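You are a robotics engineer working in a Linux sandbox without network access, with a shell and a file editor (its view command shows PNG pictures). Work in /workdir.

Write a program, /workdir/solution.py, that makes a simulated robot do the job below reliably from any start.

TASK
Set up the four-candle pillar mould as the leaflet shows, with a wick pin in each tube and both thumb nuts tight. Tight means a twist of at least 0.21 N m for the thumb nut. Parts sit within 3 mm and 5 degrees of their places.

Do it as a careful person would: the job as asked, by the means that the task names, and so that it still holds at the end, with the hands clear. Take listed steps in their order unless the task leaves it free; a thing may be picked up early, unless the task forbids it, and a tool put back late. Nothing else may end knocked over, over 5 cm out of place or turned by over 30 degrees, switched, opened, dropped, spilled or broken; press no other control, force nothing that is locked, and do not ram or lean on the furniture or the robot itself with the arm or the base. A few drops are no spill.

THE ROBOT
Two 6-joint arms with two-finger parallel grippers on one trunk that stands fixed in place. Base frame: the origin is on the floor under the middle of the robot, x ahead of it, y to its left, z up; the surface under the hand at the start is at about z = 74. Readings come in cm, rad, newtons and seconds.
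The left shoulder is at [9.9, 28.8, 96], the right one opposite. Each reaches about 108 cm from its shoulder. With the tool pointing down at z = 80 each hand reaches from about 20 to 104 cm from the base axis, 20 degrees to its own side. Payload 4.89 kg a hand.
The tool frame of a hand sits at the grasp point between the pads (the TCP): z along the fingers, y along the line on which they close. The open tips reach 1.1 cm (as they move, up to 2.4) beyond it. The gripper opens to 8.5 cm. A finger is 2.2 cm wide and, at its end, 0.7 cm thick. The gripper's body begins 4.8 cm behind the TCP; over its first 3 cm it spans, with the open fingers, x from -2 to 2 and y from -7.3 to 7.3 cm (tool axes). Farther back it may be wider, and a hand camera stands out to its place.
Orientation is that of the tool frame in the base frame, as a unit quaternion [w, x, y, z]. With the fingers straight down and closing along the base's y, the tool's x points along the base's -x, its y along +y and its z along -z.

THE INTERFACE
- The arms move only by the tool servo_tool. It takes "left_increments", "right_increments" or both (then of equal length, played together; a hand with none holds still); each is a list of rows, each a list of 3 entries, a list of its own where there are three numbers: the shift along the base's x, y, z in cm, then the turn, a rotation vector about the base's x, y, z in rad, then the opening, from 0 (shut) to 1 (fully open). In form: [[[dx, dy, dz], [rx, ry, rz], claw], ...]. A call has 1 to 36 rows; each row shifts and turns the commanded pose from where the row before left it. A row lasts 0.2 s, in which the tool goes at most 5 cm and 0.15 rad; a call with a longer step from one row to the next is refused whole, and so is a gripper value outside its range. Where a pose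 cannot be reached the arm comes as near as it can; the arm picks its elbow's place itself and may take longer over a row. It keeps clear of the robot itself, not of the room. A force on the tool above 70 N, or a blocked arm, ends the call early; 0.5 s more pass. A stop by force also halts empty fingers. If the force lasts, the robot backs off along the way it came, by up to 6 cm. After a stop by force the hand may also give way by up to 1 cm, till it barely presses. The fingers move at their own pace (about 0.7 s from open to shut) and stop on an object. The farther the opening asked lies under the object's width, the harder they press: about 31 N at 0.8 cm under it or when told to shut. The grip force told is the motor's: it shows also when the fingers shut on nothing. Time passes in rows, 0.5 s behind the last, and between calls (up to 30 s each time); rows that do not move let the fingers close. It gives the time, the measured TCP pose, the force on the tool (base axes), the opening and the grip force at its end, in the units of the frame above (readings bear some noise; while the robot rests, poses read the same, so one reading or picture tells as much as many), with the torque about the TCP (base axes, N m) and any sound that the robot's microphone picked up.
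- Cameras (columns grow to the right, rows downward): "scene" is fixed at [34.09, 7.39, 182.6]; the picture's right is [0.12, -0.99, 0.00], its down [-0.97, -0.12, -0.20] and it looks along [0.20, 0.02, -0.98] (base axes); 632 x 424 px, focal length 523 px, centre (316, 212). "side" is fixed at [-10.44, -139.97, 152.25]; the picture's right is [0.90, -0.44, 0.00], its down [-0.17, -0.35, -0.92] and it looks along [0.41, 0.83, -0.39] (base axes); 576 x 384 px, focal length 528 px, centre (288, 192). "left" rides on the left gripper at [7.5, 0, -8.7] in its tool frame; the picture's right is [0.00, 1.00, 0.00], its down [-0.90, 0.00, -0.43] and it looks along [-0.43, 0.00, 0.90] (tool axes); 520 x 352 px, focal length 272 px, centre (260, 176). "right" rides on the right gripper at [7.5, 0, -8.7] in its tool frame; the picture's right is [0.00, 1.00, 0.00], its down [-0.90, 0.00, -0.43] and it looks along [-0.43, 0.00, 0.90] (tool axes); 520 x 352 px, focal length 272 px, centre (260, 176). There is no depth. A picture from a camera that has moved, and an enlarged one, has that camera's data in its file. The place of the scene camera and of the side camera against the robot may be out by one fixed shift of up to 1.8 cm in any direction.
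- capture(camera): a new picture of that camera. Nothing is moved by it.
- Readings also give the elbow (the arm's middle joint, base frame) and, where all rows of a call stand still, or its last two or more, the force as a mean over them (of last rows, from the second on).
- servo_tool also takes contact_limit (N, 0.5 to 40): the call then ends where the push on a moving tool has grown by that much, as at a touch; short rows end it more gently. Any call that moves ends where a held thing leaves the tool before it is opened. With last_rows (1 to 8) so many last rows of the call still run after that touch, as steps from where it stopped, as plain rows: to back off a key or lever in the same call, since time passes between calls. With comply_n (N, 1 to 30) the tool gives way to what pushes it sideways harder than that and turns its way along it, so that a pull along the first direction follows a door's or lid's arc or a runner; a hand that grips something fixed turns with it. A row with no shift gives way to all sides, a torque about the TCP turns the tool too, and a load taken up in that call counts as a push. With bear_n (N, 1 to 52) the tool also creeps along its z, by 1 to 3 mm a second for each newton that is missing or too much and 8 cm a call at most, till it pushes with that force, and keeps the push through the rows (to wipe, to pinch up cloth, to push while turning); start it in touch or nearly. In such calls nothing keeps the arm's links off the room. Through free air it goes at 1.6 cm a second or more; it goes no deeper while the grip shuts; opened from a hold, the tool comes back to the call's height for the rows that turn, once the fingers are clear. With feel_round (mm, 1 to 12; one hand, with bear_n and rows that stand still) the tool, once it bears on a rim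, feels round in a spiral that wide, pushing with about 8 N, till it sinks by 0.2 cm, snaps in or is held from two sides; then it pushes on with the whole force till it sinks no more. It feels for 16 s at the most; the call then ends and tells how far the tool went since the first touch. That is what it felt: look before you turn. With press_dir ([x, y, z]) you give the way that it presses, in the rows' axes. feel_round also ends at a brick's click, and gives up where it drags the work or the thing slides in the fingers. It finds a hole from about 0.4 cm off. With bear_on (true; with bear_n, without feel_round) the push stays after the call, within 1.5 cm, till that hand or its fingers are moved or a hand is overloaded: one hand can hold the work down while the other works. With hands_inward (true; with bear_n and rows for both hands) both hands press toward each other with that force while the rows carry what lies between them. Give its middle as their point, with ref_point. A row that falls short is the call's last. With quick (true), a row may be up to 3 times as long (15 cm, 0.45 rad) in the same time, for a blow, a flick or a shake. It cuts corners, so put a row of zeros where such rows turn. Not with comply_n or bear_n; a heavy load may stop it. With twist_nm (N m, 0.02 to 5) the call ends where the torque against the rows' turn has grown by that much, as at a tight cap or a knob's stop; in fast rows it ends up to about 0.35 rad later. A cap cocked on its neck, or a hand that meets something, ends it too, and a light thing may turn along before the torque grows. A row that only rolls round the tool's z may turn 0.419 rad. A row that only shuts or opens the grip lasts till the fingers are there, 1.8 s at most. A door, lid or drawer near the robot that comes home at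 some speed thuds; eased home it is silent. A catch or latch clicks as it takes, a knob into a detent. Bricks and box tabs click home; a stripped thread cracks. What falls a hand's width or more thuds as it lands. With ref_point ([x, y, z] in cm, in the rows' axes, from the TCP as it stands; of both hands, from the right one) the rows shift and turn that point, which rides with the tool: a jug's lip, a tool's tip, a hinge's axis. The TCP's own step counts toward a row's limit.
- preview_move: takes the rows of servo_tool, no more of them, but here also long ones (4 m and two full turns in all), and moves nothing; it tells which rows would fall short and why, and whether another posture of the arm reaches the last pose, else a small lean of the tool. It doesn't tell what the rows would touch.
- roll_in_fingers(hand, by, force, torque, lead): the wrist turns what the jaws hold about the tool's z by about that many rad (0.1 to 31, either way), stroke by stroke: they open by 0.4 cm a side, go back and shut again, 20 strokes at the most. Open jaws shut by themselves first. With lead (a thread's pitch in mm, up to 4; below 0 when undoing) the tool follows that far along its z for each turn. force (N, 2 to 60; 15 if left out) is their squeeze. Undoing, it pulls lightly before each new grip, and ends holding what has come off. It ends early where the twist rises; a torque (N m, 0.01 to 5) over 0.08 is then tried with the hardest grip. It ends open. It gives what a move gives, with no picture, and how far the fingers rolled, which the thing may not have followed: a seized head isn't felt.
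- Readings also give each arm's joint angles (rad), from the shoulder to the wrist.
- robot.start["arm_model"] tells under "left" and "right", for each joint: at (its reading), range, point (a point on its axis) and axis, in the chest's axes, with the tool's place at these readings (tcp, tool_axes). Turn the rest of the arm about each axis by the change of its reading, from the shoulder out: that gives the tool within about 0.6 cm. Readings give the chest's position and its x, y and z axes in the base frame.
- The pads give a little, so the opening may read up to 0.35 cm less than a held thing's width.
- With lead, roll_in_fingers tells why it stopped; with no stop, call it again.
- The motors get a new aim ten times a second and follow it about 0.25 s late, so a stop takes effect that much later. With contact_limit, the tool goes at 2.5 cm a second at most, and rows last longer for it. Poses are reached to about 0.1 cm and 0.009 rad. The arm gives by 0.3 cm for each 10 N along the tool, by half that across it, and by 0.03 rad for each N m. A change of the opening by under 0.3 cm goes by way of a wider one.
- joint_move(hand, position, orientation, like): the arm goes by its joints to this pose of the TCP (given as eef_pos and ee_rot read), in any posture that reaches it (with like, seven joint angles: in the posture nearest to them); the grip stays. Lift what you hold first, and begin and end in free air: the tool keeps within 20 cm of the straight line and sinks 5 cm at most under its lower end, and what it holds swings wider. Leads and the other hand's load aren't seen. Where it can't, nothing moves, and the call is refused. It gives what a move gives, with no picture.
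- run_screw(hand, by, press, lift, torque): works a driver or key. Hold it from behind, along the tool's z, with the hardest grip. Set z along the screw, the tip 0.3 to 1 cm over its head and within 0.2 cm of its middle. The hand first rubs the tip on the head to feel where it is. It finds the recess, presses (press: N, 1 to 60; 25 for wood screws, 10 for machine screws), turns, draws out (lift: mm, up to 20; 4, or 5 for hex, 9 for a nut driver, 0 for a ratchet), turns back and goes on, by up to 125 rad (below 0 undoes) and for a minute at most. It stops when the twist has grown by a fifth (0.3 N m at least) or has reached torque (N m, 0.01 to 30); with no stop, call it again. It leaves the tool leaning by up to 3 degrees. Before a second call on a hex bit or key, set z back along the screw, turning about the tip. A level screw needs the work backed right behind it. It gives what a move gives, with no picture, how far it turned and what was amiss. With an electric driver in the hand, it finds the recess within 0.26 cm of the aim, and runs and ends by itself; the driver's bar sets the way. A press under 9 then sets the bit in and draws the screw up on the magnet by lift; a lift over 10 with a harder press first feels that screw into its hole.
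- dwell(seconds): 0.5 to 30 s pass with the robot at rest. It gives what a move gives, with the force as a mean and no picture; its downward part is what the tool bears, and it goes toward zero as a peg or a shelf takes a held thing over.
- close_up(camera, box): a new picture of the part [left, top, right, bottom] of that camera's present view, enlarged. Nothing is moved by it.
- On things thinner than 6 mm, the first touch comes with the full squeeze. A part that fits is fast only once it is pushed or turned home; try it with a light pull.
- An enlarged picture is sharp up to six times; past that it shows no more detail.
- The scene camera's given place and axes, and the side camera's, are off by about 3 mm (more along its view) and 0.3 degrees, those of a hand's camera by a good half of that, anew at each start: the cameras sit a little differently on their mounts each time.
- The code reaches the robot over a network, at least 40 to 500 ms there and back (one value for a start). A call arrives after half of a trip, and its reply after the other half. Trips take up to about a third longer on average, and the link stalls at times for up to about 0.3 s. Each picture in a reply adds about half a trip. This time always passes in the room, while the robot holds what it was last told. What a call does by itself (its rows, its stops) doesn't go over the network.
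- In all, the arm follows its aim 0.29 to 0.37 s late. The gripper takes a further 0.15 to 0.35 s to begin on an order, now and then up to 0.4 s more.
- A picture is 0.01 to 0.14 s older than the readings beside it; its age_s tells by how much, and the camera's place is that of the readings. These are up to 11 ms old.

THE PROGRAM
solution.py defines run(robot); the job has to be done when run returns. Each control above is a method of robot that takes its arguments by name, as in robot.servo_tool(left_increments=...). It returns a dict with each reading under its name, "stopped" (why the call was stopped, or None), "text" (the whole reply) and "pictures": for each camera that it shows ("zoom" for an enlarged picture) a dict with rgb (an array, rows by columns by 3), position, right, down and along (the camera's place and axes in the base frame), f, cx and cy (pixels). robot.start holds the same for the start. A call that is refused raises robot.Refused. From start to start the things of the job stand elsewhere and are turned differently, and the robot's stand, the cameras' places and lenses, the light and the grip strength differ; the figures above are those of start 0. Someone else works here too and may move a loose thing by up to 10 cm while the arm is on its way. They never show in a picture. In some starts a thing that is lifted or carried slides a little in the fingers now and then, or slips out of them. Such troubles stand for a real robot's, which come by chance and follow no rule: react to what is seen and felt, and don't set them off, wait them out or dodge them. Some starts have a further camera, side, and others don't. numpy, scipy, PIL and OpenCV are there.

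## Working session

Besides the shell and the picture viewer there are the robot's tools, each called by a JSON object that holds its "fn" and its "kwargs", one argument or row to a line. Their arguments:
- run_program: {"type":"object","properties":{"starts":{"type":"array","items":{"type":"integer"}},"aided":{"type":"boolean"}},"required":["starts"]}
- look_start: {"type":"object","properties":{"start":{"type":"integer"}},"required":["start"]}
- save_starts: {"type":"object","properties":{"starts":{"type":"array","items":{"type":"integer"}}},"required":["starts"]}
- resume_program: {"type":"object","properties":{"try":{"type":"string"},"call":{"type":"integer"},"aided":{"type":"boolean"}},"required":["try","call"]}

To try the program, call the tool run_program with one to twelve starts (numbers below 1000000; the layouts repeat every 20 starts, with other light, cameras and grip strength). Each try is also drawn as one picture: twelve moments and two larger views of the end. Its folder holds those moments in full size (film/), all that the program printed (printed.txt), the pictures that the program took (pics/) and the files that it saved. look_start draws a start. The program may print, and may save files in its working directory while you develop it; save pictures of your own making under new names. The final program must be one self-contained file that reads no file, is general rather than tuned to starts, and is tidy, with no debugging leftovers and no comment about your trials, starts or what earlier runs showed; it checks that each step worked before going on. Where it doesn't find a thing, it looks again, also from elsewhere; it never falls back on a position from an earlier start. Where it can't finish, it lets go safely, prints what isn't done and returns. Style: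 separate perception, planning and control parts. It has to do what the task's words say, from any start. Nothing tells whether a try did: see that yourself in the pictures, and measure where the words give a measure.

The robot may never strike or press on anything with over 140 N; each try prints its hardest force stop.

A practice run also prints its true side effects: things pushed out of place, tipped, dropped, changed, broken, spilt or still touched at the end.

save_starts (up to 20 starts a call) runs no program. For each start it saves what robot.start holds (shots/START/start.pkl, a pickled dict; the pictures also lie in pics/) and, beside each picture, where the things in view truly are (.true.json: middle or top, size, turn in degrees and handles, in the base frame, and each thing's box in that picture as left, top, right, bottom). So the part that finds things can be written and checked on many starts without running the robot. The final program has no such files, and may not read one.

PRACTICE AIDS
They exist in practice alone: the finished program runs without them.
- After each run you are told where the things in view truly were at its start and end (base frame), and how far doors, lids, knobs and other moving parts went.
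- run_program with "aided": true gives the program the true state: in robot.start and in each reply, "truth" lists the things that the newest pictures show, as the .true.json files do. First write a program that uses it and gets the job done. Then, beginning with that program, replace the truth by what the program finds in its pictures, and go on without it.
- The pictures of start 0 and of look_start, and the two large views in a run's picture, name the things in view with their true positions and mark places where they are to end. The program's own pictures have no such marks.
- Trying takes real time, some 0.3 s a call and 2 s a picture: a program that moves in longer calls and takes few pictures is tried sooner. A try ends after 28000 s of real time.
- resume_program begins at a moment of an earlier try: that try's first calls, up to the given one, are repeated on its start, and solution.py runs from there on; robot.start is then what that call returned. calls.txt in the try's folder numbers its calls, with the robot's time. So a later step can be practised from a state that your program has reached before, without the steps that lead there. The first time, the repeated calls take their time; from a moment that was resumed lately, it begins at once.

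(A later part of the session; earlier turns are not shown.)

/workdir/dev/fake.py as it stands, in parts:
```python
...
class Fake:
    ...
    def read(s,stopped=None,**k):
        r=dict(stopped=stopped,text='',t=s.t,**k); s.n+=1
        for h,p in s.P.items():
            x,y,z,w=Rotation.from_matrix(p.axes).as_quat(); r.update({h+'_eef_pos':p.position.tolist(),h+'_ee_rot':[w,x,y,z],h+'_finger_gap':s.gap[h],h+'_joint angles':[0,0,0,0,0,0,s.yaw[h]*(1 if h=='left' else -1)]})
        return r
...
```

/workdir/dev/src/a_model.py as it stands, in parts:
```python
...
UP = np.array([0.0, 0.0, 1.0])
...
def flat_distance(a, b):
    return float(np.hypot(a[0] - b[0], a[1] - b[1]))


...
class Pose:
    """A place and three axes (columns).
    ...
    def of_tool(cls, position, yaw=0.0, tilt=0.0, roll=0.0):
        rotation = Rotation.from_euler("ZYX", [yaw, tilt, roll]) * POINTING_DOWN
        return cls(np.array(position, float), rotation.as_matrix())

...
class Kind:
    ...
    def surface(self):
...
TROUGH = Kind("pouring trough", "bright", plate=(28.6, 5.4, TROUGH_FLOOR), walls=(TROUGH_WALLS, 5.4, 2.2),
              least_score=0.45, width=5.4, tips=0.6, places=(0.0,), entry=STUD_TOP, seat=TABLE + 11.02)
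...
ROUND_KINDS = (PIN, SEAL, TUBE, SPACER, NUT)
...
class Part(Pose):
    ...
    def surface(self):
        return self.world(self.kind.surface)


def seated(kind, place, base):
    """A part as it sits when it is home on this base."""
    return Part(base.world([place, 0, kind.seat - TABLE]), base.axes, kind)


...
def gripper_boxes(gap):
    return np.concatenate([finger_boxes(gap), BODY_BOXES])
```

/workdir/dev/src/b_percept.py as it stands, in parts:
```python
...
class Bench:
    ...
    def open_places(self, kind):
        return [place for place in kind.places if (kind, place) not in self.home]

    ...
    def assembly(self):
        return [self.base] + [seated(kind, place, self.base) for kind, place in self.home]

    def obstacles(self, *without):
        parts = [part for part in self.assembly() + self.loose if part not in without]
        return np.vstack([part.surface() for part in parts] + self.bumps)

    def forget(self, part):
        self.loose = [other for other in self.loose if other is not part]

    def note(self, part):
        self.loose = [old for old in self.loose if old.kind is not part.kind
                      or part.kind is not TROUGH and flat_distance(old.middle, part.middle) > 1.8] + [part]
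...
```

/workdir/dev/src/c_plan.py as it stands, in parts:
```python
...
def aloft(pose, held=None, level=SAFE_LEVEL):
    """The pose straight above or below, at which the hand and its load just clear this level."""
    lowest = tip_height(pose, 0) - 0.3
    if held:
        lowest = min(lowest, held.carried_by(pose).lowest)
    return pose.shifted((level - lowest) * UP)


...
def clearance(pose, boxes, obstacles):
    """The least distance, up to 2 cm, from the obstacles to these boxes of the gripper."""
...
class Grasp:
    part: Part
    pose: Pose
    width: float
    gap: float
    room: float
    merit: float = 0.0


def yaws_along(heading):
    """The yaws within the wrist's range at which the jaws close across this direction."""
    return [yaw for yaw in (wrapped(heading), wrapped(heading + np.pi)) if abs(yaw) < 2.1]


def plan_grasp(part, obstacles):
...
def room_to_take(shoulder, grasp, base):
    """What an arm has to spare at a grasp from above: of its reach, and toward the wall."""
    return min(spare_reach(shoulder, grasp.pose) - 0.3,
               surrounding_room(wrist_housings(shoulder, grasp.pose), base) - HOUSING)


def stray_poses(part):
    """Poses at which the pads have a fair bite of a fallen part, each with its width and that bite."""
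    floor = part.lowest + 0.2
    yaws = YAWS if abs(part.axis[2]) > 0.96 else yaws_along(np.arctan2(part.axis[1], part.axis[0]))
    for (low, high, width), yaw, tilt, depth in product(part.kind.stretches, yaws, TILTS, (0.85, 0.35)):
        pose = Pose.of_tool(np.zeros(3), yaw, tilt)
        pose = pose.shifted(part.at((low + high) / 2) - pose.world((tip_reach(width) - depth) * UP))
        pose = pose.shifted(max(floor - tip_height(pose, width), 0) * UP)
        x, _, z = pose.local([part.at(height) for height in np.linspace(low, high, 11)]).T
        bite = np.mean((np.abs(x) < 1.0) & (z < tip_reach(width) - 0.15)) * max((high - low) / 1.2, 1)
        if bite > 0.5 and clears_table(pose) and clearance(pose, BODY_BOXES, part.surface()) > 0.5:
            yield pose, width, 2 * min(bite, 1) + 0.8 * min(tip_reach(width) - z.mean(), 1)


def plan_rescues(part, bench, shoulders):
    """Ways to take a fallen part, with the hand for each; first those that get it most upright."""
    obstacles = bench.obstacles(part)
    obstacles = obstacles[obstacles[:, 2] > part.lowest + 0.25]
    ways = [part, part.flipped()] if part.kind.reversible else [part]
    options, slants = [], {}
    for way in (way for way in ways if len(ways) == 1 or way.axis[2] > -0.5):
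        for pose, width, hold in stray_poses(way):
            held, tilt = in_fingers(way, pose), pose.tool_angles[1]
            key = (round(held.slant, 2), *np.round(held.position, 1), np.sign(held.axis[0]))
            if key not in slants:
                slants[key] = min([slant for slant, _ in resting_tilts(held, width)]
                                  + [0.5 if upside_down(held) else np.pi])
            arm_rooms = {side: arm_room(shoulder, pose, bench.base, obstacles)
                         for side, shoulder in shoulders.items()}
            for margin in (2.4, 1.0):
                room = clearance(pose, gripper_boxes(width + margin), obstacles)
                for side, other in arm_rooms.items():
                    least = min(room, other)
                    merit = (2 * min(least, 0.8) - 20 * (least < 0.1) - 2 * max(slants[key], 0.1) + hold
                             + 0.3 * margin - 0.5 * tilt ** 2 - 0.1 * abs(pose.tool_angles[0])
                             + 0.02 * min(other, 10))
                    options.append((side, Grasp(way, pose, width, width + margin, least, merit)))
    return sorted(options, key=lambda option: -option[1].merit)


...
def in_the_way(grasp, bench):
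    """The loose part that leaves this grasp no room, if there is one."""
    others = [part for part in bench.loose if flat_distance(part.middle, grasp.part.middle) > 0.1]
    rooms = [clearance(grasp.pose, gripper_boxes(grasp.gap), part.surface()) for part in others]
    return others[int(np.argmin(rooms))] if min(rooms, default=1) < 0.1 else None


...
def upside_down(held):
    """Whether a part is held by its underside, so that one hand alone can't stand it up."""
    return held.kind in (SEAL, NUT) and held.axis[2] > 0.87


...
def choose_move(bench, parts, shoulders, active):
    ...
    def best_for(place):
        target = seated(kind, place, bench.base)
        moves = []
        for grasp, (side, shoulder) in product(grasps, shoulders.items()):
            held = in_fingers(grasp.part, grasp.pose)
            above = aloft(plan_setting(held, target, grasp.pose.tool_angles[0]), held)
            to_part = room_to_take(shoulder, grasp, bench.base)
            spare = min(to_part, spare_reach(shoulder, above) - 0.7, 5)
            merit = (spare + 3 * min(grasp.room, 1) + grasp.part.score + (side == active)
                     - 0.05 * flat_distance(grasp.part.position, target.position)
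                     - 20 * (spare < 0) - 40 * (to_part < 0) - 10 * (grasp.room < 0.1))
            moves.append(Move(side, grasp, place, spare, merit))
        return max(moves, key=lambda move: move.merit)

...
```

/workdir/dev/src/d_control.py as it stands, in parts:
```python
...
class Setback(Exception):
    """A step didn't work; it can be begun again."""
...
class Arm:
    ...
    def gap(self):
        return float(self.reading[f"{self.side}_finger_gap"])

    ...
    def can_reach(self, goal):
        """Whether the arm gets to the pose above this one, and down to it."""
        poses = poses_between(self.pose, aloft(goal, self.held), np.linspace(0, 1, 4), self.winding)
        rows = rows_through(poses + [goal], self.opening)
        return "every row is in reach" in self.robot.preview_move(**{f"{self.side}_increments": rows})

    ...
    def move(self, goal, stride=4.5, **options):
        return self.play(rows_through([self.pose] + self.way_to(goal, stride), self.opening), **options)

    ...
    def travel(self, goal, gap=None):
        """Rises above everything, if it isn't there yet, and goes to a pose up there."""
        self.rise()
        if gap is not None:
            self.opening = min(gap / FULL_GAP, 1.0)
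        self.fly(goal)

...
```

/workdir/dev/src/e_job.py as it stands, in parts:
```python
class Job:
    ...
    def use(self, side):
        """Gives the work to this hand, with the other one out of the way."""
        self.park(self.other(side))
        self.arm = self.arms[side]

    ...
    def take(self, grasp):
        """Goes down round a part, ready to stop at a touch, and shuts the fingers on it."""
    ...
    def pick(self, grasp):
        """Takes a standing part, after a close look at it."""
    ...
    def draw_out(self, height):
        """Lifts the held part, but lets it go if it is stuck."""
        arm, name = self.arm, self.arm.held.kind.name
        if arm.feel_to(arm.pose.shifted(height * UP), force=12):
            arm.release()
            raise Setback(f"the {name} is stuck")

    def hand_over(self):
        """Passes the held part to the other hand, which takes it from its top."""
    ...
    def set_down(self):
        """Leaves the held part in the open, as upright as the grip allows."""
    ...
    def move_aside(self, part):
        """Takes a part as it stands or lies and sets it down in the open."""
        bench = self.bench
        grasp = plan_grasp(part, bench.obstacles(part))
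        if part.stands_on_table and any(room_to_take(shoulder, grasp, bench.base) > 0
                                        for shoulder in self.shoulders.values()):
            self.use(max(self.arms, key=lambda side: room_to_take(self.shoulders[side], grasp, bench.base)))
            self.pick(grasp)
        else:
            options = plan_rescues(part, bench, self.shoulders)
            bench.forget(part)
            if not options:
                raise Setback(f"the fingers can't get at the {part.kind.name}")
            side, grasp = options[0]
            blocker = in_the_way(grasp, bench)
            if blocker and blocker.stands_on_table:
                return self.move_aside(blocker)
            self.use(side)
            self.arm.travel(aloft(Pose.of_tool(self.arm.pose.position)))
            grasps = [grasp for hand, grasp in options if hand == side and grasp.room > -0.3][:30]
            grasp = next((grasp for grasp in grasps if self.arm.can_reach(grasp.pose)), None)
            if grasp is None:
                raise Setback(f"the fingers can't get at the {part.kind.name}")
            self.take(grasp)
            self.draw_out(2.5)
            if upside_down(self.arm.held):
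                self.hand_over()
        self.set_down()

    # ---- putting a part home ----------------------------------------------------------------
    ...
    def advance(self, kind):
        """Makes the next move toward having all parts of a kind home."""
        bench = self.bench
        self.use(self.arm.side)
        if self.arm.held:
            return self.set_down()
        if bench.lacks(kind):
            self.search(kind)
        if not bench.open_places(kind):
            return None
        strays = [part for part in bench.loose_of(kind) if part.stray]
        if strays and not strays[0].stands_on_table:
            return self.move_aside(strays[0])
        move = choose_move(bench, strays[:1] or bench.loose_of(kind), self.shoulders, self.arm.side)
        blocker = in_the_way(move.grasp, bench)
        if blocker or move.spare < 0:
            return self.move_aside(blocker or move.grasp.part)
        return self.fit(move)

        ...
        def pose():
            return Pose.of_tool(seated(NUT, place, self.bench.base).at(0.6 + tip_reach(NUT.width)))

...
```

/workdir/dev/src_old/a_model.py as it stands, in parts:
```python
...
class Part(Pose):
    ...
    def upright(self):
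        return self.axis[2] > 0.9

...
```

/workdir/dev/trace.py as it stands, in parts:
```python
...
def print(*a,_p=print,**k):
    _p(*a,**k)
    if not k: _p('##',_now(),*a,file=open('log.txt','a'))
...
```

```bash
cd /workdir; cat dev/fake.py; cat dev/load.py; grep -n "TAKE\|##" runs/020_start32/log.txt | tail -40
```

```text
# kinematic stand-in with truth-based perception: catches coding errors in the control flow
exec(open("load.py").read())
import sys,traceback
class Refused(Exception): pass
class Fake:
    Refused=Refused
    def __init__(s,layout,seed,slip):
        s.rng=np.random.default_rng(seed); s.slip=slip
        d=pickle.load(open(f'../shots/{layout}/start.pkl','rb')); s.t=0; s.n=0
        v=View(d['pictures']['right'],8.5); s.base=find_plate(v,BASE,v.open_view)
        if s.base.score<0.6: raise SystemExit('nobase')
        s.parts=[]
        for x in truth(f'start{layout}'):
            k=[k for k in LEAFLET_ORDER if k.name[-4:] in x['name']]
            if k and not any(p.kind is k[0] and flat_distance(p.position,x['centre'])<1 for p in s.parts): s.parts.append(Part.level(k[0],*x['centre'][:2],np.radians(x['yaw']),score=.9))
        for k in LEAFLET_ORDER:
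            while sum(p.kind is k for p in s.parts)<len(k.places): s.parts.append(Part.level(k,s.base.position[0]+s.rng.uniform(-15,10),s.base.position[1]-s.rng.uniform(24,40),score=.9))
        s.P={h:Pose.of_tool(d[h+'_eef_pos']) for h in('left','right')}; s.yaw={h:0. for h in s.P}; s.gap={h:8.5 for h in s.P}; s.held=None; s.home=[]
        s.start=dict(d,**s.read()); s.turned={}
    def read(s,stopped=None,**k):
        r=dict(stopped=stopped,text='',t=s.t,**k); s.n+=1
        for h,p in s.P.items():
            x,y,z,w=Rotation.from_matrix(p.axes).as_quat(); r.update({h+'_eef_pos':p.position.tolist(),h+'_ee_rot':[w,x,y,z],h+'_finger_gap':s.gap[h],h+'_joint angles':[0,0,0,0,0,0,s.yaw[h]*(1 if h=='left' else -1)]})
        return r
    def dwell(s,seconds): s.t+=seconds; return s.read()
    def preview_move(s,**k): assert len(list(k.values())[0])<=36; return {'every row is in reach':''}
    def land(s,p,wild=False):
        k=p.kind
        if k.reversible and p.axis[2]<0: p=p.flipped()
        if wild:
            a=s.rng.uniform(0,6.3); ax=[UP,-UP+[1e-4,0,0],np.array([np.cos(a),np.sin(a),-.07*(k is PIN)])][0 if k is TROUGH else s.rng.choice([0,2] if k in(PIN,TUBE,SPACER) else [0,1,2])]
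            p=p.aimed(unit(ax),p.middle)
            for _ in range(99):
                q=p.shifted(np.r_[s.rng.normal(0,6,2),0]); O=np.vstack([o.surface() for o in s.parts+[s.base]])
                if cKDTree(O[:,:2]).query(q.surface()[:,:2])[0].min()>.6: break
            p=q
        elif p.slant<k.lean+.1: p=p.aimed(UP,p.position)
        else: p=p.aimed(unit(p.axis*[1,1,0]+[0,0,-.07*(k is PIN)]) if p.slant<2.4 else -UP,p.middle)
        s.parts.append(p.shifted((TABLE-p.lowest)*UP))
    def servo_tool(s,contact_limit=None,feel_round=None,bear_n=None,ref_point=None,**k):
        (key,rows),=k.items(); h=key.split('_')[0]; json.dumps(rows); assert 1<=len(rows)<=36
        for sh,tu,op in rows:
            assert np.linalg.norm(sh)<=5 and np.linalg.norm(tu)<=.15 and 0<=op<=1,(sh,tu,op)
            p=s.P[h]; q=p.turned(np.array(tu),p.position).shifted(np.array(sh)); s.t+=.2
            s.yaw[h]+=wrapped(q.tool_angles[0]-p.tool_angles[0]); assert abs(s.yaw[h])<3.5
            if s.held and s.held[0]==h:
                L=s.held[1].carried_by(q); l=s.base.local(L.position); on=abs(l[1])<.5 and min(abs(l[0]-x) for x in L.kind.places)<.5
                floor=(88.6 if L.kind is NUT else L.kind.seat) if on else TABLE
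                if contact_limit and sh[2]<0 and min(L.lowest,tip_height(q,3))<floor-.1: return s.read('touch')
                if contact_limit and sh[2]>0 and L.kind is NUT and on and L.lowest<89 and s.yaw[h]<-1: return s.read('touch')
                assert min(L.lowest,tip_height(q,3))>floor-.3
                if np.linalg.norm(sh)>2 and s.rng.random()<s.slip:
                    s.held=None; s.gap[h]=0; s.land(L,True); return s.read('the held thing left the tool')
                if op*8.5>s.gap[h]+.2:
                    s.held=None
                    if on: s.home.append(replace(L,position=np.r_[L.position[:2],L.kind.seat]))
                    else: print('   set down',L.kind.name,'slant %.0f'%np.degrees(L.slant),np.degrees(q.tool_angles).round(),'h %.1f'%(L.lowest-TABLE)); s.land(L)
            s.P[h]=q
            if not(s.held and s.held[0]==h):
                s.gap[h]=op*8.5
                if op==0 and s.held:
                    c=s.held[1].carried_by(s.P[s.held[0]]); print('   handover',c.kind.name,q.local(c.waist),np.degrees(q.tool_angles).round(),np.degrees(s.P[s.held[0]].tool_angles).round()); s.held=(h,c.relative_to(q)); s.gap[h]=2*c.kind.radius
                elif op==0:
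                    for c in s.parts:
                        l=q.local([c.at(z) for z in np.linspace(0,c.kind.height,40)])
                        if ((abs(l[:,0])<1.1)&(abs(l[:,1])<1)&(l[:,2]<2.4)&(l[:,2]>0)).any():
                            s.parts.remove(c); s.held=(h,c.relative_to(q)); s.gap[h]=c.kind.width; break
        return s.read()
    def roll_in_fingers(s,hand,by,torque,lead):
        json.dumps([by,torque,lead]); assert .1<=abs(by)<=31
        if s.held: L=s.held[1].carried_by(s.P[hand]); s.home.append(replace(L,position=np.r_[L.position[:2],NUT.seat])); s.held=None
        key=int(s.P[hand].position[1]>s.base.position[1]); a=s.turned.get(key,0); d=min(by,18,35.1-a); s.turned[key]=a+d; s.gap[hand]=4.4; s.t+=3*abs(d)
        print('   roll',key,round(by,1),torque,round(d,1))
        return s.read('the twist at the wrist rose to the torque asked for' if a+d>35 else None,**{'fingers rolled':d})
class V:
    def __init__(s,arm): s.tool=arm.pose
def take_in(b,v):
    near=lambda p:flat_distance(p.position,v.tool.position)<25
    b.loose=[p for p in b.loose if p.stray or not near(p) or any(flat_distance(p.position,q.position)<1 for q in F.parts)]
    seen=[replace(p,stray=False) for p in F.parts if p.stands_on_table and near(p)]
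    for p in seen: b.note(p)
    return seen
def survey(j):
    j.bench=Bench(F.base); j.bench.loose=list(F.parts[:-1]); j.focus=F.base.position; j.park(j.arms['left'])
Arm.look=lambda a:V(a); Bench.take_in=take_in; Bench.follow_base=lambda *a:True; Job.survey=survey
sits_home=lambda v,p:any(q.kind is p.kind and flat_distance(q.position,p.position)<.3 for q in F.home)
locate_held=lambda v,h:replace(h,score=.9)
find_stray=lambda vs,k,known,c:next((replace(p,stray=True) for p in F.parts if p.kind is k and flat_distance(p.middle,c)<22 and not any(flat_distance(p.middle,q.middle)<1 for q in known)),None)
for a in sys.argv[2:]:
    t=time.time()
    try: F=Fake(int(a),int(a),float(sys.argv[1]))
    except SystemExit: continue
    try: run(F)
    except Exception: traceback.print_exc()
    print('== layout',a,'home',len(F.home),'calls',F.n,'t %.0f'%F.t,'real %.0f'%(time.time()-t),flush=True)
import glob,pickle,json,time
from PIL import Image
exec(''.join(open(f).read() for f in sorted(glob.glob('/workdir/dev/src/[a-e]_*.py'))))
from lib import tile
np.set_printoptions(suppress=True,linewidth=200,precision=3)
NAME={PIN:'wick pin',SEAL:'mould seal',TUBE:'mould tube',SPACER:'spacer sleeve',NUT:'thumb nut'}
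def dots(im,v,P,col=(0,255,255),k=1):
    for q in v.project(P)*k: cv2.circle(im,(int(q[0]),int(q[1])),0,col,1)
def records(run):
    R=[]
    with open(run+'/rec.pkl','rb') as f:
        while True:
            try: R.append(pickle.load(f))
            except EOFError: return R
def picture(call):
    p=dict(list(call['pics'].values())[0]); p['rgb']=cv2.imdecode(np.frombuffer(p['rgb'],np.uint8),1); return p
def truth(run):
    s=int(run.split('start')[-1])%20; T={}
    for f in glob.glob(f'/workdir/shots/{s}/pics/*.true.json'):
        for x in json.load(open(f))['things']: T[(x['name'],tuple(x['centre']))]=x
    return list(T.values())
KINDS={k.name:k for k in LEAFLET_ORDER+(BASE,)}
def undump(d): return d and Part(d[1],d[2],KINDS[d[0]],d[3])
def views(run):
    R=records(run); calls={r['n']:r for r in R if r['tag']=='call'}; V={}
    for r in R:
        if r['tag']=='view':
            v=V[r['n']]=View(picture(calls[r['n']]),r['gap'],r['mount']); v.rec=r; v.label=r['label']; v.truth=calls[r['n']]['reply'].get('truth',[])
            v.held=undump(r['held'])
            if r['base']:
                v.bench=Bench(undump(r['base'])); v.bench.home={(KINDS[k],p) for k,p in r['home']}; v.bench.loose=[undump(p) for p in r['loose']]
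    return V
def crop(v,P,half=2.6,k=200,img=None):
    c=v.project(P); h=half*v.focal/v.depth(P); s=k/(2*h)
    return cv2.warpAffine(np.uint8(v.rgb if img is None else img),np.float32([[s,0,k/2-s*(c[0]-.5)],[0,s,k/2-s*(c[1]-.5)]]),(k,k),flags=cv2.INTER_CUBIC)
def show(ims,cols): Image.fromarray(tile(ims,cols)).save('/workdir/dev/m.png')
44:[187 406.8] TAKE seal left [60.4 41.9 75.0] 0.85  ang [0 0] room 2.00 gap 5.2 
45:## [193 435.2] Trying again: the fingers missed the seal.
47:[200 435.2] TAKE seal left [60.1 35.6 75.0] 0.74  ang [0 0] room 2.00 gap 5.2 
53:[223 489.0] TAKE tube right [80.2 -26.2 78.5] 0.94  ang [0 0] room 2.00 gap 5.8 
62:[242 539.1] TAKE tube right [61.8 -18.8 78.5] 0.92  ang [0 0] room 2.00 gap 5.8 
70:[262 585.5] TAKE tube right [64.0 -34.8 78.5] 0.83  ang [0 0] room 2.00 gap 5.8 
77:[284 635.3] TAKE tube right [88.0 -36.4 78.5] 0.92  ang [0 0] room 2.00 gap 5.8 
86:[303 682.2] TAKE pouring trough right [89.1 -4.8 75.1] 0.62  ang [86 0] room 2.00 gap 7.2 
94:[325 734.0] TAKE spacer sleeve right [63.7 -8.2 75.0] 0.53  ang [0 0] room 0.94 gap 3.7 
101:[347 781.7] TAKE spacer sleeve right [65.2 -1.4 75.0] 0.46  ang [45 0] room -0.07 gap 3.7 
103:## [349 801.1] Trying again: the fingers met something on their way to the spacer sleeve.
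105:[354 801.1] TAKE spacer sleeve right [65.2 -1.5 75.0] 0.59  ang [-45 0] room -0.20 gap 3.7 
107:## [356 817.8] Trying again: the fingers met something on their way to the spacer sleeve.
108:[361 817.8] TAKE spacer sleeve right [65.2 -1.4 75.0] 0.58  ang [-45 0] room -0.36 gap 3.7 
110:## [363 835.5] Trying again: the fingers met something on their way to the spacer sleeve.
111:[368 835.5] TAKE spacer sleeve right [65.3 -1.4 75.0] 0.53  ang [30 0] room -0.46 gap 3.7 
113:## [370 854.0] Trying again: the fingers met something on their way to the spacer sleeve.
114:[375 854.0] TAKE spacer sleeve right [65.3 -1.4 75.0] 0.58  ang [30 0] room -0.46 gap 3.7 
116:## [377 872.2] Trying again: the fingers met something on their way to the spacer sleeve.
117:[382 872.2] TAKE spacer sleeve right [65.3 -1.4 75.0] 0.44  ang [30 0] room -0.49 gap 3.7 
119:## [384 890.1] Trying again: the fingers met something on their way to the spacer sleeve.
120:[389 890.1] TAKE spacer sleeve right [65.3 -1.4 75.0] 0.67  ang [-45 0] room -0.46 gap 3.7 
122:## [391 907.7] Trying again: the fingers met something on their way to the spacer sleeve.
123:[396 907.7] TAKE spacer sleeve right [65.2 -1.4 75.0] 0.60  ang [-45 0] room -0.42 gap 3.7 
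125:## [398 925.7] Trying again: the fingers met something on their way to the spacer sleeve.
126:[403 925.7] TAKE spacer sleeve right [65.3 -1.5 75.0] 0.59  ang [-45 0] room -0.45 gap 3.7 
128:## [405 943.0] Trying again: the fingers met something on their way to the spacer sleeve.
129:[410 943.0] TAKE spacer sleeve right [65.2 -1.5 75.0] 0.55  ang [30 0] room -0.51 gap 3.7 
131:## [412 960.9] Trying again: the fingers met something on their way to the spacer sleeve.
132:[417 960.9] TAKE spacer sleeve right [65.3 -1.4 75.0] 0.48  ang [30 0] room -0.50 gap 3.7 
134:## [419 978.9] Trying again: the fingers met something on their way to the spacer sleeve.
135:[424 978.9] TAKE spacer sleeve right [65.2 -1.4 75.0] 0.58  ang [-45 0] room -0.47 gap 3.7 
137:## [426 996.7] Trying again: the fingers met something on their way to the spacer sleeve.
138:[431 996.7] TAKE spacer sleeve right [65.3 -1.4 75.0] 0.60  ang [30 0] room -0.49 gap 3.7 
140:## [433 1015.0] Trying again: the fingers met something on their way to the spacer sleeve.
141:[438 1015.0] TAKE spacer sleeve right [65.3 -1.4 75.0] 0.43  ang [30 0] room -0.51 gap 3.7 
143:## [440 1032.9] Trying again: the fingers met something on their way to the spacer sleeve.
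144:[445 1032.9] TAKE spacer sleeve right [65.3 -1.4 75.0] 0.51  ang [30 0] room -0.49 gap 3.7 
146:## [447 1050.3] Trying again: the fingers met something on their way to the spacer sleeve.
147:## [447 1050.3] Stopping: too many steps went wrong. Not done: 1 x spacer sleeve, 2 x thumb nut, tightening the thumb nuts.
```

```bash
cd /workdir; grep -n "ROLL\|roll_in" runs/020_start28/log.txt runs/020_start36/log.txt runs/020_start25/log.txt | cut -c1-420
```

```text
runs/020_start28/log.txt:109:   [364 t=1079.3] roll_in_fingers None ['fingers rolled: 16.581', 'strokes: 6']
runs/020_start28/log.txt:110:   [365 t=1121.9] roll_in_fingers None ['fingers rolled: 8.412', 'strokes: 4']
runs/020_start28/log.txt:111:     ROLL [365 1121.9] (25, 0.1) (np.float64(24.993000000000002), False) [72.99 -28.80 90.97]
runs/020_start28/log.txt:119:   [384 t=1239.8] roll_in_fingers None ['fingers rolled: 16.232', 'strokes: 6']
runs/020_start28/log.txt:120:   [385 t=1282.4] roll_in_fingers None ['fingers rolled: 8.762', 'strokes: 4']
runs/020_start28/log.txt:121:     ROLL [385 1282.4] (25, 0.1) (np.float64(24.994), False) [72.98 -3.13 90.88]
runs/020_start28/log.txt:122:   [391 t=1346.4] roll_in_fingers the twist at the wrist rose to the torque asked for ['fingers rolled: 10.681', 'strokes: 6', 'stopped: the twist at the wrist rose to the torque asked for']
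runs/020_start28/log.txt:123:     ROLL [391 1346.4] (30, 0.1) (np.float64(10.681), True) [72.98 -3.15 90.60]
runs/020_start28/log.txt:124:   [392 t=1358.8] roll_in_fingers None ['fingers rolled: -2.496', 'strokes: 2']
runs/020_start28/log.txt:125:     ROLL [392 1358.8] (-2.5, 0.33) (np.float64(2.496), False) [72.98 -3.14 90.65]
runs/020_start28/log.txt:126:   [398 t=1425.4] roll_in_fingers the twist at the wrist rose to the torque asked for ['fingers rolled: 10.14', 'strokes: 6', 'stopped: the twist at the wrist rose to the torque asked for']
runs/020_start28/log.txt:127:     ROLL [398 1425.4] (30, 0.33) (np.float64(10.14), True) [72.94 -28.75 90.58]
runs/020_start28/log.txt:128:   [405 t=1468.1] roll_in_fingers the twist at the wrist rose to the torque asked for ['fingers rolled: 2.531', 'strokes: 4', 'stopped: the twist at the wrist rose to the torque asked for']
runs/020_start28/log.txt:129:     ROLL [405 1468.1] (30, 0.33) (np.float64(2.531), True) [72.94 -3.16 90.92]
runs/020_start28/log.txt:130:   [413 t=1528.6] roll_in_fingers the twist at the wrist rose to the torque asked for ['fingers rolled: 7.208', 'strokes: 5', 'stopped: the twist at the wrist rose to the torque asked for']
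runs/020_start28/log.txt:131:     ROLL [413 1528.6] (30, 0.33) (np.float64(7.208), True) [73.02 -28.82 90.84]
runs/020_start28/log.txt:132:   [420 t=1609.1] roll_in_fingers the twist at the wrist rose to the torque asked for ['fingers rolled: 7.959', 'strokes: 8', 'stopped: the twist at the wrist rose to the torque asked for']
runs/020_start28/log.txt:133:     ROLL [420 1609.1] (30, 0.33) (np.float64(7.959), True) [72.95 -3.10 90.74]
runs/020_start28/log.txt:134:   [426 t=1693.5] roll_in_fingers None ['fingers rolled: 15.202', 'strokes: 8']
runs/020_start28/log.txt:135:   [427 t=1762.0] roll_in_fingers None ['fingers rolled: 12.566', 'strokes: 7']
runs/020_start28/log.txt:136:   [428 t=1795.9] roll_in_fingers the twist at the wrist rose to the torque asked for ['fingers rolled: 2.094', 'strokes: 4', 'stopped: the twist at the wrist rose to the torque asked for']
runs/020_start28/log.txt:137:     ROLL [428 1795.9] (30, 0.33) (np.float64(29.862000000000002), True) [72.85 -28.74 90.85]
runs/020_start28/log.txt:139:   [435 t=1823.3] roll_in_fingers the twist at the wrist rose to the torque asked for ['fingers rolled: 0.122', 'strokes: 2', 'stopped: the twist at the wrist rose to the torque asked for']
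runs/020_start28/log.txt:140:     ROLL [435 1823.3] (30, 0.33) (np.float64(0.122), True) [72.94 -3.16 90.87]
runs/020_start36/log.txt:153:   [493 t=1294.4] roll_in_fingers None ['fingers rolled: 16.581', 'strokes: 6']
runs/020_start36/log.txt:154:   [494 t=1333.8] roll_in_fingers None ['fingers rolled: 8.412', 'strokes: 4']
runs/020_start36/log.txt:155:     ROLL [494 1333.8] (25, 0.1) (np.float64(24.993000000000002), False) [67.89 -18.79 90.95]
runs/020_start36/log.txt:166:   [515 t=1450.9] roll_in_fingers None ['fingers rolled: 16.232', 'strokes: 6']
runs/020_start36/log.txt:167:   [516 t=1491.8] roll_in_fingers None ['fingers rolled: 8.762', 'strokes: 4']
runs/020_start36/log.txt:168:     ROLL [516 1491.8] (25, 0.1) (np.float64(24.994), False) [67.93 6.78 90.92]
runs/020_start36/log.txt:169:   [522 t=1554.5] roll_in_fingers the twist at the wrist rose to the torque asked for ['fingers rolled: 10.908', 'strokes: 6', 'stopped: the twist at the wrist rose to the torque asked for']
runs/020_start36/log.txt:170:     ROLL [522 1554.5] (30, 0.1) (np.float64(10.908), True) [67.99 6.74 90.54]
runs/020_start36/log.txt:171:   [523 t=1565.8] roll_in_fingers None ['fingers rolled: -2.496', 'strokes: 2']
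runs/020_start36/log.txt:172:     ROLL [523 1565.8] (-2.5, 0.33) (np.float64(2.496), False) [67.89 6.87 90.58]
runs/020_start36/log.txt:174:   [530 t=1641.0] roll_in_fingers the twist at the wrist rose to the torque asked for ['fingers rolled: 12.584', 'strokes: 7', 'stopped: the twist at the wrist rose to the torque asked for']
runs/020_start36/log.txt:175:     ROLL [530 1641.0] (30, 0.33) (np.float64(12.584), True) [67.95 -18.79 90.49]
runs/020_start36/log.txt:177:   [537 t=1681.7] roll_in_fingers the twist at the wrist rose to the torque asked for ['fingers rolled: 3.142', 'strokes: 4', 'stopped: the twist at the wrist rose to the torque asked for']
runs/020_start36/log.txt:178:     ROLL [537 1681.7] (30, 0.33) (np.float64(3.142), True) [67.95 6.75 90.82]
runs/020_start36/log.txt:180:   [543 t=1719.8] roll_in_fingers the twist at the wrist rose to the torque asked for ['fingers rolled: 3.142', 'strokes: 4', 'stopped: the twist at the wrist rose to the torque asked for']
runs/020_start36/log.txt:181:     ROLL [543 1719.8] (30, 0.33) (np.float64(3.142), True) [67.84 -18.80 90.60]
runs/020_start36/log.txt:183:   [551 t=1763.5] roll_in_fingers the twist at the wrist rose to the torque asked for ['fingers rolled: 3.159', 'strokes: 4', 'stopped: the twist at the wrist rose to the torque asked for']
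runs/020_start36/log.txt:184:     ROLL [551 1763.5] (30, 0.33) (np.float64(3.159), True) [67.91 6.80 90.91]
runs/020_start36/log.txt:186:   [557 t=1813.6] roll_in_fingers the twist at the wrist rose to the torque asked for ['fingers rolled: 6.336', 'strokes: 5', 'stopped: the twist at the wrist rose to the torque asked for']
runs/020_start36/log.txt:187:     ROLL [557 1813.6] (30, 0.33) (np.float64(6.336), True) [67.97 -18.81 90.90]
runs/020_start36/log.txt:189:   [563 t=1852.5] roll_in_fingers the twist at the wrist rose to the torque asked for ['fingers rolled: 3.368', 'strokes: 4', 'stopped: the twist at the wrist rose to the torque asked for']
runs/020_start36/log.txt:190:     ROLL [563 1852.5] (30, 0.33) (np.float64(3.368), True) [67.95 6.80 90.86]
runs/020_start36/log.txt:192:   [571 t=1926.5] roll_in_fingers None ['fingers rolled: 15.01', 'strokes: 6']
runs/020_start36/log.txt:193:   [572 t=2001.7] roll_in_fingers None ['fingers rolled: 9.617', 'strokes: 8']
runs/020_start36/log.txt:194:   [573 t=2039.1] roll_in_fingers the twist at the wrist rose to the torque asked for ['fingers rolled: 4.765', 'strokes: 5', 'stopped: the twist at the wrist rose to the torque asked for']
runs/020_start36/log.txt:195:     ROLL [573 2039.1] (30, 0.33) (np.float64(29.392000000000003), True) [67.91 -18.81 90.34]
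runs/020_start36/log.txt:197:   [582 t=2082.7] roll_in_fingers the twist at the wrist rose to the torque asked for ['fingers rolled: 3.368', 'strokes: 4', 'stopped: the twist at the wrist rose to the torque asked for']
runs/020_start36/log.txt:198:     ROLL [582 2082.7] (30, 0.33) (np.float64(3.368), True) [67.95 6.76 90.83]
runs/020_start25/log.txt:136:   [430 t=1063.0] roll_in_fingers None ['fingers rolled: 17.104', 'strokes: 6']
runs/020_start25/log.txt:137:   [431 t=1104.1] roll_in_fingers None ['fingers rolled: 7.889', 'strokes: 4']
runs/020_start25/log.txt:138:     ROLL [431 1104.1] (25, 0.1) (np.float64(24.993), False) [72.73 -8.70 91.17]
runs/020_start25/log.txt:147:   [450 t=1213.7] roll_in_fingers None ['fingers rolled: 16.057', 'strokes: 6']
runs/020_start25/log.txt:148:   [451 t=1254.9] roll_in_fingers None ['fingers rolled: 8.936', 'strokes: 4']
runs/020_start25/log.txt:149:     ROLL [451 1254.9] (25, 0.1) (np.float64(24.993), False) [72.68 16.97 90.87]
runs/020_start25/log.txt:151:   [463 t=1329.1] roll_in_fingers the twist at the wrist rose to the torque asked for ['fingers rolled: 10.699', 'strokes: 6', 'stopped: the twist at the wrist rose to the torque asked for']
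runs/020_start25/log.txt:152:     ROLL [463 1329.1] (30, 0.1) (np.float64(10.699), True) [72.66 16.91 90.67]
runs/020_start25/log.txt:153:   [464 t=1340.8] roll_in_fingers None ['fingers rolled: -2.496', 'strokes: 2']
runs/020_start25/log.txt:154:     ROLL [464 1340.8] (-2.5, 0.33) (np.float64(2.496), False) [72.57 17.01 90.71]
runs/020_start25/log.txt:156:   [471 t=1403.9] roll_in_fingers the twist at the wrist rose to the torque asked for ['fingers rolled: 10.245', 'strokes: 6', 'stopped: the twist at the wrist rose to the torque asked for']
runs/020_start25/log.txt:157:     ROLL [471 1403.9] (30, 0.33) (np.float64(10.245), True) [72.74 -8.73 90.76]
runs/020_start25/log.txt:159:   [478 t=1442.3] roll_in_fingers the twist at the wrist rose to the torque asked for ['fingers rolled: 2.81', 'strokes: 4', 'stopped: the twist at the wrist rose to the torque asked for']
runs/020_start25/log.txt:160:     ROLL [478 1442.3] (30, 0.33) (np.float64(2.81), True) [72.63 16.90 90.79]
runs/020_start25/log.txt:162:   [486 t=1467.6] roll_in_fingers the twist at the wrist rose to the torque asked for ['fingers rolled: 0.349', 'strokes: 2', 'stopped: the twist at the wrist rose to the torque asked for']
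runs/020_start25/log.txt:163:     ROLL [486 1467.6] (30, 0.33) (np.float64(0.349), True) [72.72 -8.71 90.85]
```

```bash
cd /workdir/dev; cp -r src src_020; cat > ed.py <<'EOF'
def sub(f,a,b):
    f='/workdir/dev/'+f if '.' in f else __import__('glob').glob(f'/workdir/dev/src/{f}_*.py')[0]
    s=open(f).read(); assert s.count(a)==1,(f,s.count(a),a); open(f,'w').write(s.replace(a,b))
EOF
python3 - <<'EOF'
from ed import sub
sub('b','''    def obstacles(self, *without):
        parts = [part for part in self.assembly() + self.loose if part not in without]
        return np.vstack([part.surface() for part in parts] + self.bumps)
''','''    def obstacles(self, *without):
        """Points on all that is in the way of a hand from above, which can't get under the trough."""
        parts = [part for part in self.assembly() + self.loose if part not in without]
        points = [part.surface() for part in parts] + self.bumps
        if not self.open_places(TROUGH):
            trough = seated(TROUGH, 0.0, self.base).surface()[::2]
            points += [trough - depth * UP for depth in (2, 4, 6, 8)]
        return np.vstack(points)
''')
sub('c','''    room: float
    merit: float = 0.0

''','''    room: float
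    merit: float = 0.0

    @property
    def cramped(self):
        """Whether the hand had better lean to get at this part."""
        return self.room < 0.35 and self.part.kind in ROUND_KINDS

''')
sub('c','''    """Poses at which the pads have a fair bite of a fallen part, each with its width and that bite."""''',
'''    """Poses at which the pads have a fair bite of a part as it lies, each with its width and bite."""''')
sub('c','''    """Ways to take a fallen part, with the hand for each; first those that get it most upright."""''',
'''    """Ways to take a fallen or hemmed-in part, each with a hand; first those that stand it up best."""''')
sub('c','''- 10 * (grasp.room < 0.1))''','''- 10 * grasp.cramped)''')
sub('e','''        if part.stands_on_table and any(room_to_take(shoulder, grasp, bench.base) > 0
                                        for shoulder in self.shoulders.values()):
            self.use(max(self.arms, key=lambda side: room_to_take(self.shoulders[side], grasp, bench.base)))
            self.pick(grasp)
        else:
            options = plan_rescues(part, bench, self.shoulders)
            bench.forget(part)
            if not options:
                raise Setback(f"the fingers can't get at the {part.kind.name}")
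            side, grasp = options[0]
            blocker = in_the_way(grasp, bench)
            if blocker and blocker.stands_on_table:
                return self.move_aside(blocker)
            self.use(side)
            self.arm.travel(aloft(Pose.of_tool(self.arm.pose.position)))
            grasps = [grasp for hand, grasp in options if hand == side and grasp.room > -0.3][:30]
            grasp = next((grasp for grasp in grasps if self.arm.can_reach(grasp.pose)), None)
            if grasp is None:
                raise Setback(f"the fingers can't get at the {part.kind.name}")
            self.take(grasp)
            self.draw_out(2.5)
            if upside_down(self.arm.held):
                self.hand_over()
        self.set_down()
''','''        rooms = {side: room_to_take(shoulder, grasp, bench.base)
                 for side, shoulder in self.shoulders.items()}
        if part.stands_on_table and not grasp.cramped and max(rooms.values()) > 0:
            self.use(max(rooms, key=rooms.get))
            self.pick(grasp)
            return self.set_down()
        options = plan_rescues(part, bench, self.shoulders)
        bench.forget(part)
        if not options:
            raise Setback(f"the fingers can't get at the {part.kind.name}")
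        side, grasp = options[0]
        blocker = in_the_way(grasp, bench)
        if blocker and blocker.stands_on_table:
            return self.move_aside(blocker)
        self.rescue(side, [grasp for hand, grasp in options if hand == side and grasp.room > -0.3])
        return self.set_down()

    def rescue(self, side, grasps):
        """Takes a part by the first of these grasps that the arm reaches, and lifts it clear."""
        self.use(side)
        self.arm.travel(aloft(Pose.of_tool(self.arm.pose.position)))
        grasp = next((grasp for grasp in grasps[:30] if self.arm.can_reach(grasp.pose)), None)
        if grasp is None:
            raise Setback("the fingers can't get at a part")
        self.take(grasp)
        self.draw_out(2.5)
        if upside_down(self.arm.held):
            self.hand_over()
''')
sub('e','''        if blocker or move.spare < 0:''','''        if blocker or move.grasp.cramped or move.spare < 0:''')
sub('fake.py','''            s.P[h]=q
''','''            s.P[h]=q
            if np.linalg.norm(sh)>0 and q.position[2]<105:
                for c in s.parts+s.home+[s.base]:
                    if flat_distance(c.middle,q.position)<32:
                        r=clearance(q,gripper_boxes(s.gap[h]),c.surface())
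                        if r<0.15 and (c.kind,round(r,1),s.n) not in s.said: s.said.add((c.kind,round(r,1),s.n)); print('   CLOSE',s.n,c.kind.name,'%.2f'%r,q.position.round(1),np.degrees(q.tool_angles).round(),s.held and s.held[1].kind.name)
''')
sub('fake.py','s.turned={}','s.turned={}; s.said=set()')
sub('fake.py',"        print('   roll',key,round(by,1),torque,round(d,1))\n","")
EOF
time python3 fake.py 0 12 2>&1 | tail -30
```

```text
   set down spacer sleeve slant 0 [  0. -15.   0.] h -0.1
== layout 12 home 17 calls 304 t 833 real 26
real	0m27.530s
user	0m27.071s
sys	0m0.392s
```

```bash
cd /workdir/dev; (python3 fake.py 0 0 1 2 3 4 5 6 7 8 9 10 11 13 14 15 16 17 18 19 > /tmp/fake0.txt 2>&1; python3 fake.py 0.02 0 1 2 3 4 5 6 7 8 9 10 11 12 13 14 15 16 17 18 19 > /tmp/fake1.txt 2>&1) > /dev/null 2>&1 &
tail -3 /workdir/solution.py
```

```text
    j.reach_for_nut(12.8); nuts(j); curve(j,0.1,28,0.26)
    j.reach_for_nut(-12.8); nuts(j); curve(j,0.05,20,0.26)
    j.reach_for_nut(12.8); nuts(j); curve(j,0.05,25,2)
```

{"fn": "resume_program", "kwargs": {
  "try": "020_start28",
  "call": 385,
  "aided": true
}}

```text
start 28: the program crashed; ended at 1089 s after 9 calls; force stops 0; side effects: none; picture: runs/021_start28/film.png
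truly, at the start (base frame, cm): wick pin middle [60.3, 22.9, 80.6], turned -127.0 degrees; mould seal middle [75.1, 14.3, 75.0], turned -84.0 degrees; mould tube middle [80.8, -54.1, 78.5], turned -41.0 degrees; wick pin middle [68.4, 1.9, 80.6], turned -83.0 degrees; mould seal middle [56.6, -14.0, 75.0], turned 14.0 degrees; mould tube middle [55.5, -34.6, 78.5], turned 66.0 degrees; wick pin middle [64.7, 9.0, 80.6], turned -97.0 degrees; mould seal middle [87.4, -3.6, 75.0], turned 141.0 degrees; mould tube middle [71.7, -40.9, 78.5], turned -146.0 degrees; wick pin middle [56.1, -4.2, 80.6], turned -110.0 degrees; mould seal middle [75.0, 23.6, 75.0], turned -71.0 degrees; mould tube middle [84.9, -47.4, 78.5], turned -171.0 degrees; pouring trough middle [86.7, -22.7, 75.1], turned 69.0 degrees; spacer sleeve middle [64.3, -49.0, 75.0], turned 48.0 degrees; spacer sleeve middle [79.0, -60.6, 75.0], turned -23.0 degrees; thumb nut middle [64.5, -22.1, 74.8], turned -26.0 degrees
truly, at the end (base frame, cm): wick pin middle [72.3, -8.8, 81.3], turned -76.0 degrees; mould seal middle [72.8, -19.5, 76.6], turned 12.0 degrees; mould tube middle [72.2, -8.8, 81.0], turned -128.0 degrees; wick pin middle [72.8, -19.6, 81.3], turned -90.0 degrees; mould seal middle [73.1, -24.9, 76.6], turned 105.0 degrees; mould tube middle [72.8, -19.5, 81.0], turned 160.0 degrees; wick pin middle [72.6, -14.2, 81.3], turned -84.0 degrees; mould seal middle [72.6, -14.2, 76.6], turned 59.0 degrees; mould tube middle [73.1, -24.9, 81.0], turned -52.0 degrees; wick pin middle [73.1, -24.9, 81.3], turned -144.0 degrees; mould seal middle [72.2, -8.8, 76.6], turned -159.0 degrees; mould tube middle [72.5, -14.2, 81.0], turned 103.0 degrees; pouring trough middle [72.7, -16.9, 86.1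], turned 93.0 degrees; spacer sleeve middle [73.4, -29.7, 86.9], turned -132.0 degrees; spacer sleeve middle [72.0, -4.1, 86.9], turned -107.0 degrees; thumb nut middle [64.5, -22.1, 74.8], turned -26.0 degrees
Traceback (most recent call last):
  File "solution.py", line 2049, in run
    try: _run(_S['r'])
         ~~~~^^^^^^^^^
  File "solution.py", line 2073, in _run
    j.reach_for_nut(12.8); nuts(j); a.roll(30,SNUG); nuts(j); curve(j,0.05,10,0.15)
                                    ~~~~~~^^^^^^^^^
  File "solution.py", line 1958, in <lambda>
    f=getattr(cls,name); setattr(cls,name,lambda self,*a,**k:g(f,self,*a,**k))
                                                             ~^^^^^^^^^^^^^^^
  File "solution.py", line 2006, in _
    r=f(s,*a); log('     ROLL',_now(),a,r,_f(s.pose.position)); return r
  File "solution.py", line 1486, in roll
    raise Setback("the thumb nut left the fingers")
<run_path>.Setback: the thumb nut left the fingers
```

```bash
cd /workdir; cat runs/021_start28/log.txt | cut -c1-300 | head -20; cat /tmp/fake0.txt; echo; grep -c CLOSE /tmp/fake1.txt; grep -v "set down\|Trying again: the .* slipped" /tmp/fake1.txt | head -80
```

```text
     base [3 None] False [0.00 0.00] 0.0000 0.00
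     base [5 None] False [0.00 0.00] 0.0000 0.00
     base [5 None] True [0.17 0.03] 0.0191 0.80
   truth [([72.7, -16.9, 86.1], 93.0, 0), ([64.5, -22.1, 74.8], -26.0, 0)]
   [9 t=1088.8] roll_in_fingers the jaws are shut, and hold nothing ['fingers rolled: 0.0', 'strokes: 0', 'stopped: the jaws are shut, and hold nothing']
Traceback (most recent call last):
  File "solution.py", line 2049, in run
    try: _run(_S['r'])
         ~~~~^^^^^^^^^
  File "solution.py", line 2073, in _run
    j.reach_for_nut(12.8); nuts(j); a.roll(30,SNUG); nuts(j); curve(j,0.05,10,0.15)
                                    ~~~~~~^^^^^^^^^
  File "solution.py", line 1958, in <lambda>
    f=getattr(cls,name); setattr(cls,name,lambda self,*a,**k:g(f,self,*a,**k))
                                                             ~^^^^^^^^^^^^^^^
  File "solution.py", line 2006, in _
    r=f(s,*a); log('     ROLL',_now(),a,r,_f(s.pose.position)); return r
  File "solution.py", line 1486, in roll
    raise Setback("the thumb nut left the fingers")
<run_path>.Setback: the thumb nut left the fingers
== layout 0 home 17 calls 287 t 795 real 16
   set down spacer sleeve slant 0 [ 0. -7.  0.] h -0.1
== layout 1 home 17 calls 303 t 823 real 34
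== layout 2 home 17 calls 286 t 794 real 18
== layout 3 home 17 calls 289 t 796 real 17
== layout 4 home 17 calls 288 t 798 real 14
   set down spacer sleeve slant 0 [-0.  0.  0.] h -0.1
   set down thumb nut slant 0 [0. 0. 0.] h -0.1
== layout 5 home 17 calls 320 t 870 real 13
== layout 6 home 17 calls 288 t 795 real 12
== layout 7 home 17 calls 287 t 793 real 17
== layout 8 home 17 calls 289 t 796 real 16
== layout 9 home 17 calls 290 t 800 real 17
== layout 10 home 17 calls 289 t 793 real 19
== layout 11 home 17 calls 291 t 807 real 21
== layout 13 home 17 calls 291 t 800 real 19
== layout 15 home 17 calls 292 t 816 real 18
== layout 16 home 17 calls 291 t 810 real 14
== layout 17 home 17 calls 289 t 792 real 14
== layout 18 home 17 calls 291 t 806 real 13
== layout 19 home 17 calls 289 t 798 real 12

0
   handover seal [-0.     0.     1.277] [-90.  68.  -0.] [ -0.   0. -68.]
== layout 0 home 17 calls 428 t 1160 real 26
== layout 1 home 17 calls 402 t 1079 real 26
   handover seal [-0.     0.     1.277] [-90.  68.  -0.] [ -7.   3. -68.]
== layout 2 home 17 calls 381 t 1023 real 24
== layout 3 home 17 calls 469 t 1241 real 42
== layout 4 home 17 calls 345 t 955 real 26
   handover seal [-0.     0.     1.277] [90. 68.  0.] [ 0.  0. 68.]
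   handover thumb nut [-0.     0.     1.428] [90. 68.  0.] [ 0.  0. 68.]
== layout 5 home 17 calls 531 t 1387 real 54
== layout 6 home 17 calls 358 t 973 real 28
   handover seal [-0.     0.     1.277] [90. 68.  0.] [ 0.  0. 68.]
== layout 7 home 17 calls 409 t 1108 real 33
   handover seal [-0.    -0.     1.277] [-90.  68.  -0.] [ -0.   0. -68.]
   handover thumb nut [0.    0.    1.428] [90. 68.  0.] [-7. -3. 68.]
== layout 8 home 17 calls 429 t 1157 real 40
== layout 9 home 17 calls 362 t 992 real 22
== layout 10 home 17 calls 332 t 899 real 20
== layout 11 home 17 calls 379 t 1031 real 31
   handover seal [-0.    -0.     1.277] [90. 68.  0.] [ 7.  3. 68.]
== layout 12 home 17 calls 435 t 1180 real 56
== layout 13 home 17 calls 346 t 913 real 24
== layout 15 home 17 calls 321 t 863 real 16
== layout 16 home 17 calls 371 t 1011 real 32
== layout 17 home 17 calls 438 t 1134 real 49
   handover thumb nut [ 0.    -0.     1.428] [90. 68. -0.] [ 0.  0. 68.]
   handover thumb nut [0.    0.    1.428] [-90.  68.   0.] [ -0.   0. -68.]
== layout 18 home 17 calls 453 t 1206 real 52
   handover seal [-0.     0.     1.277] [-90.  68.   0.] [ -0.   0. -68.]
== layout 19 home 17 calls 374 t 997 real 43
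```

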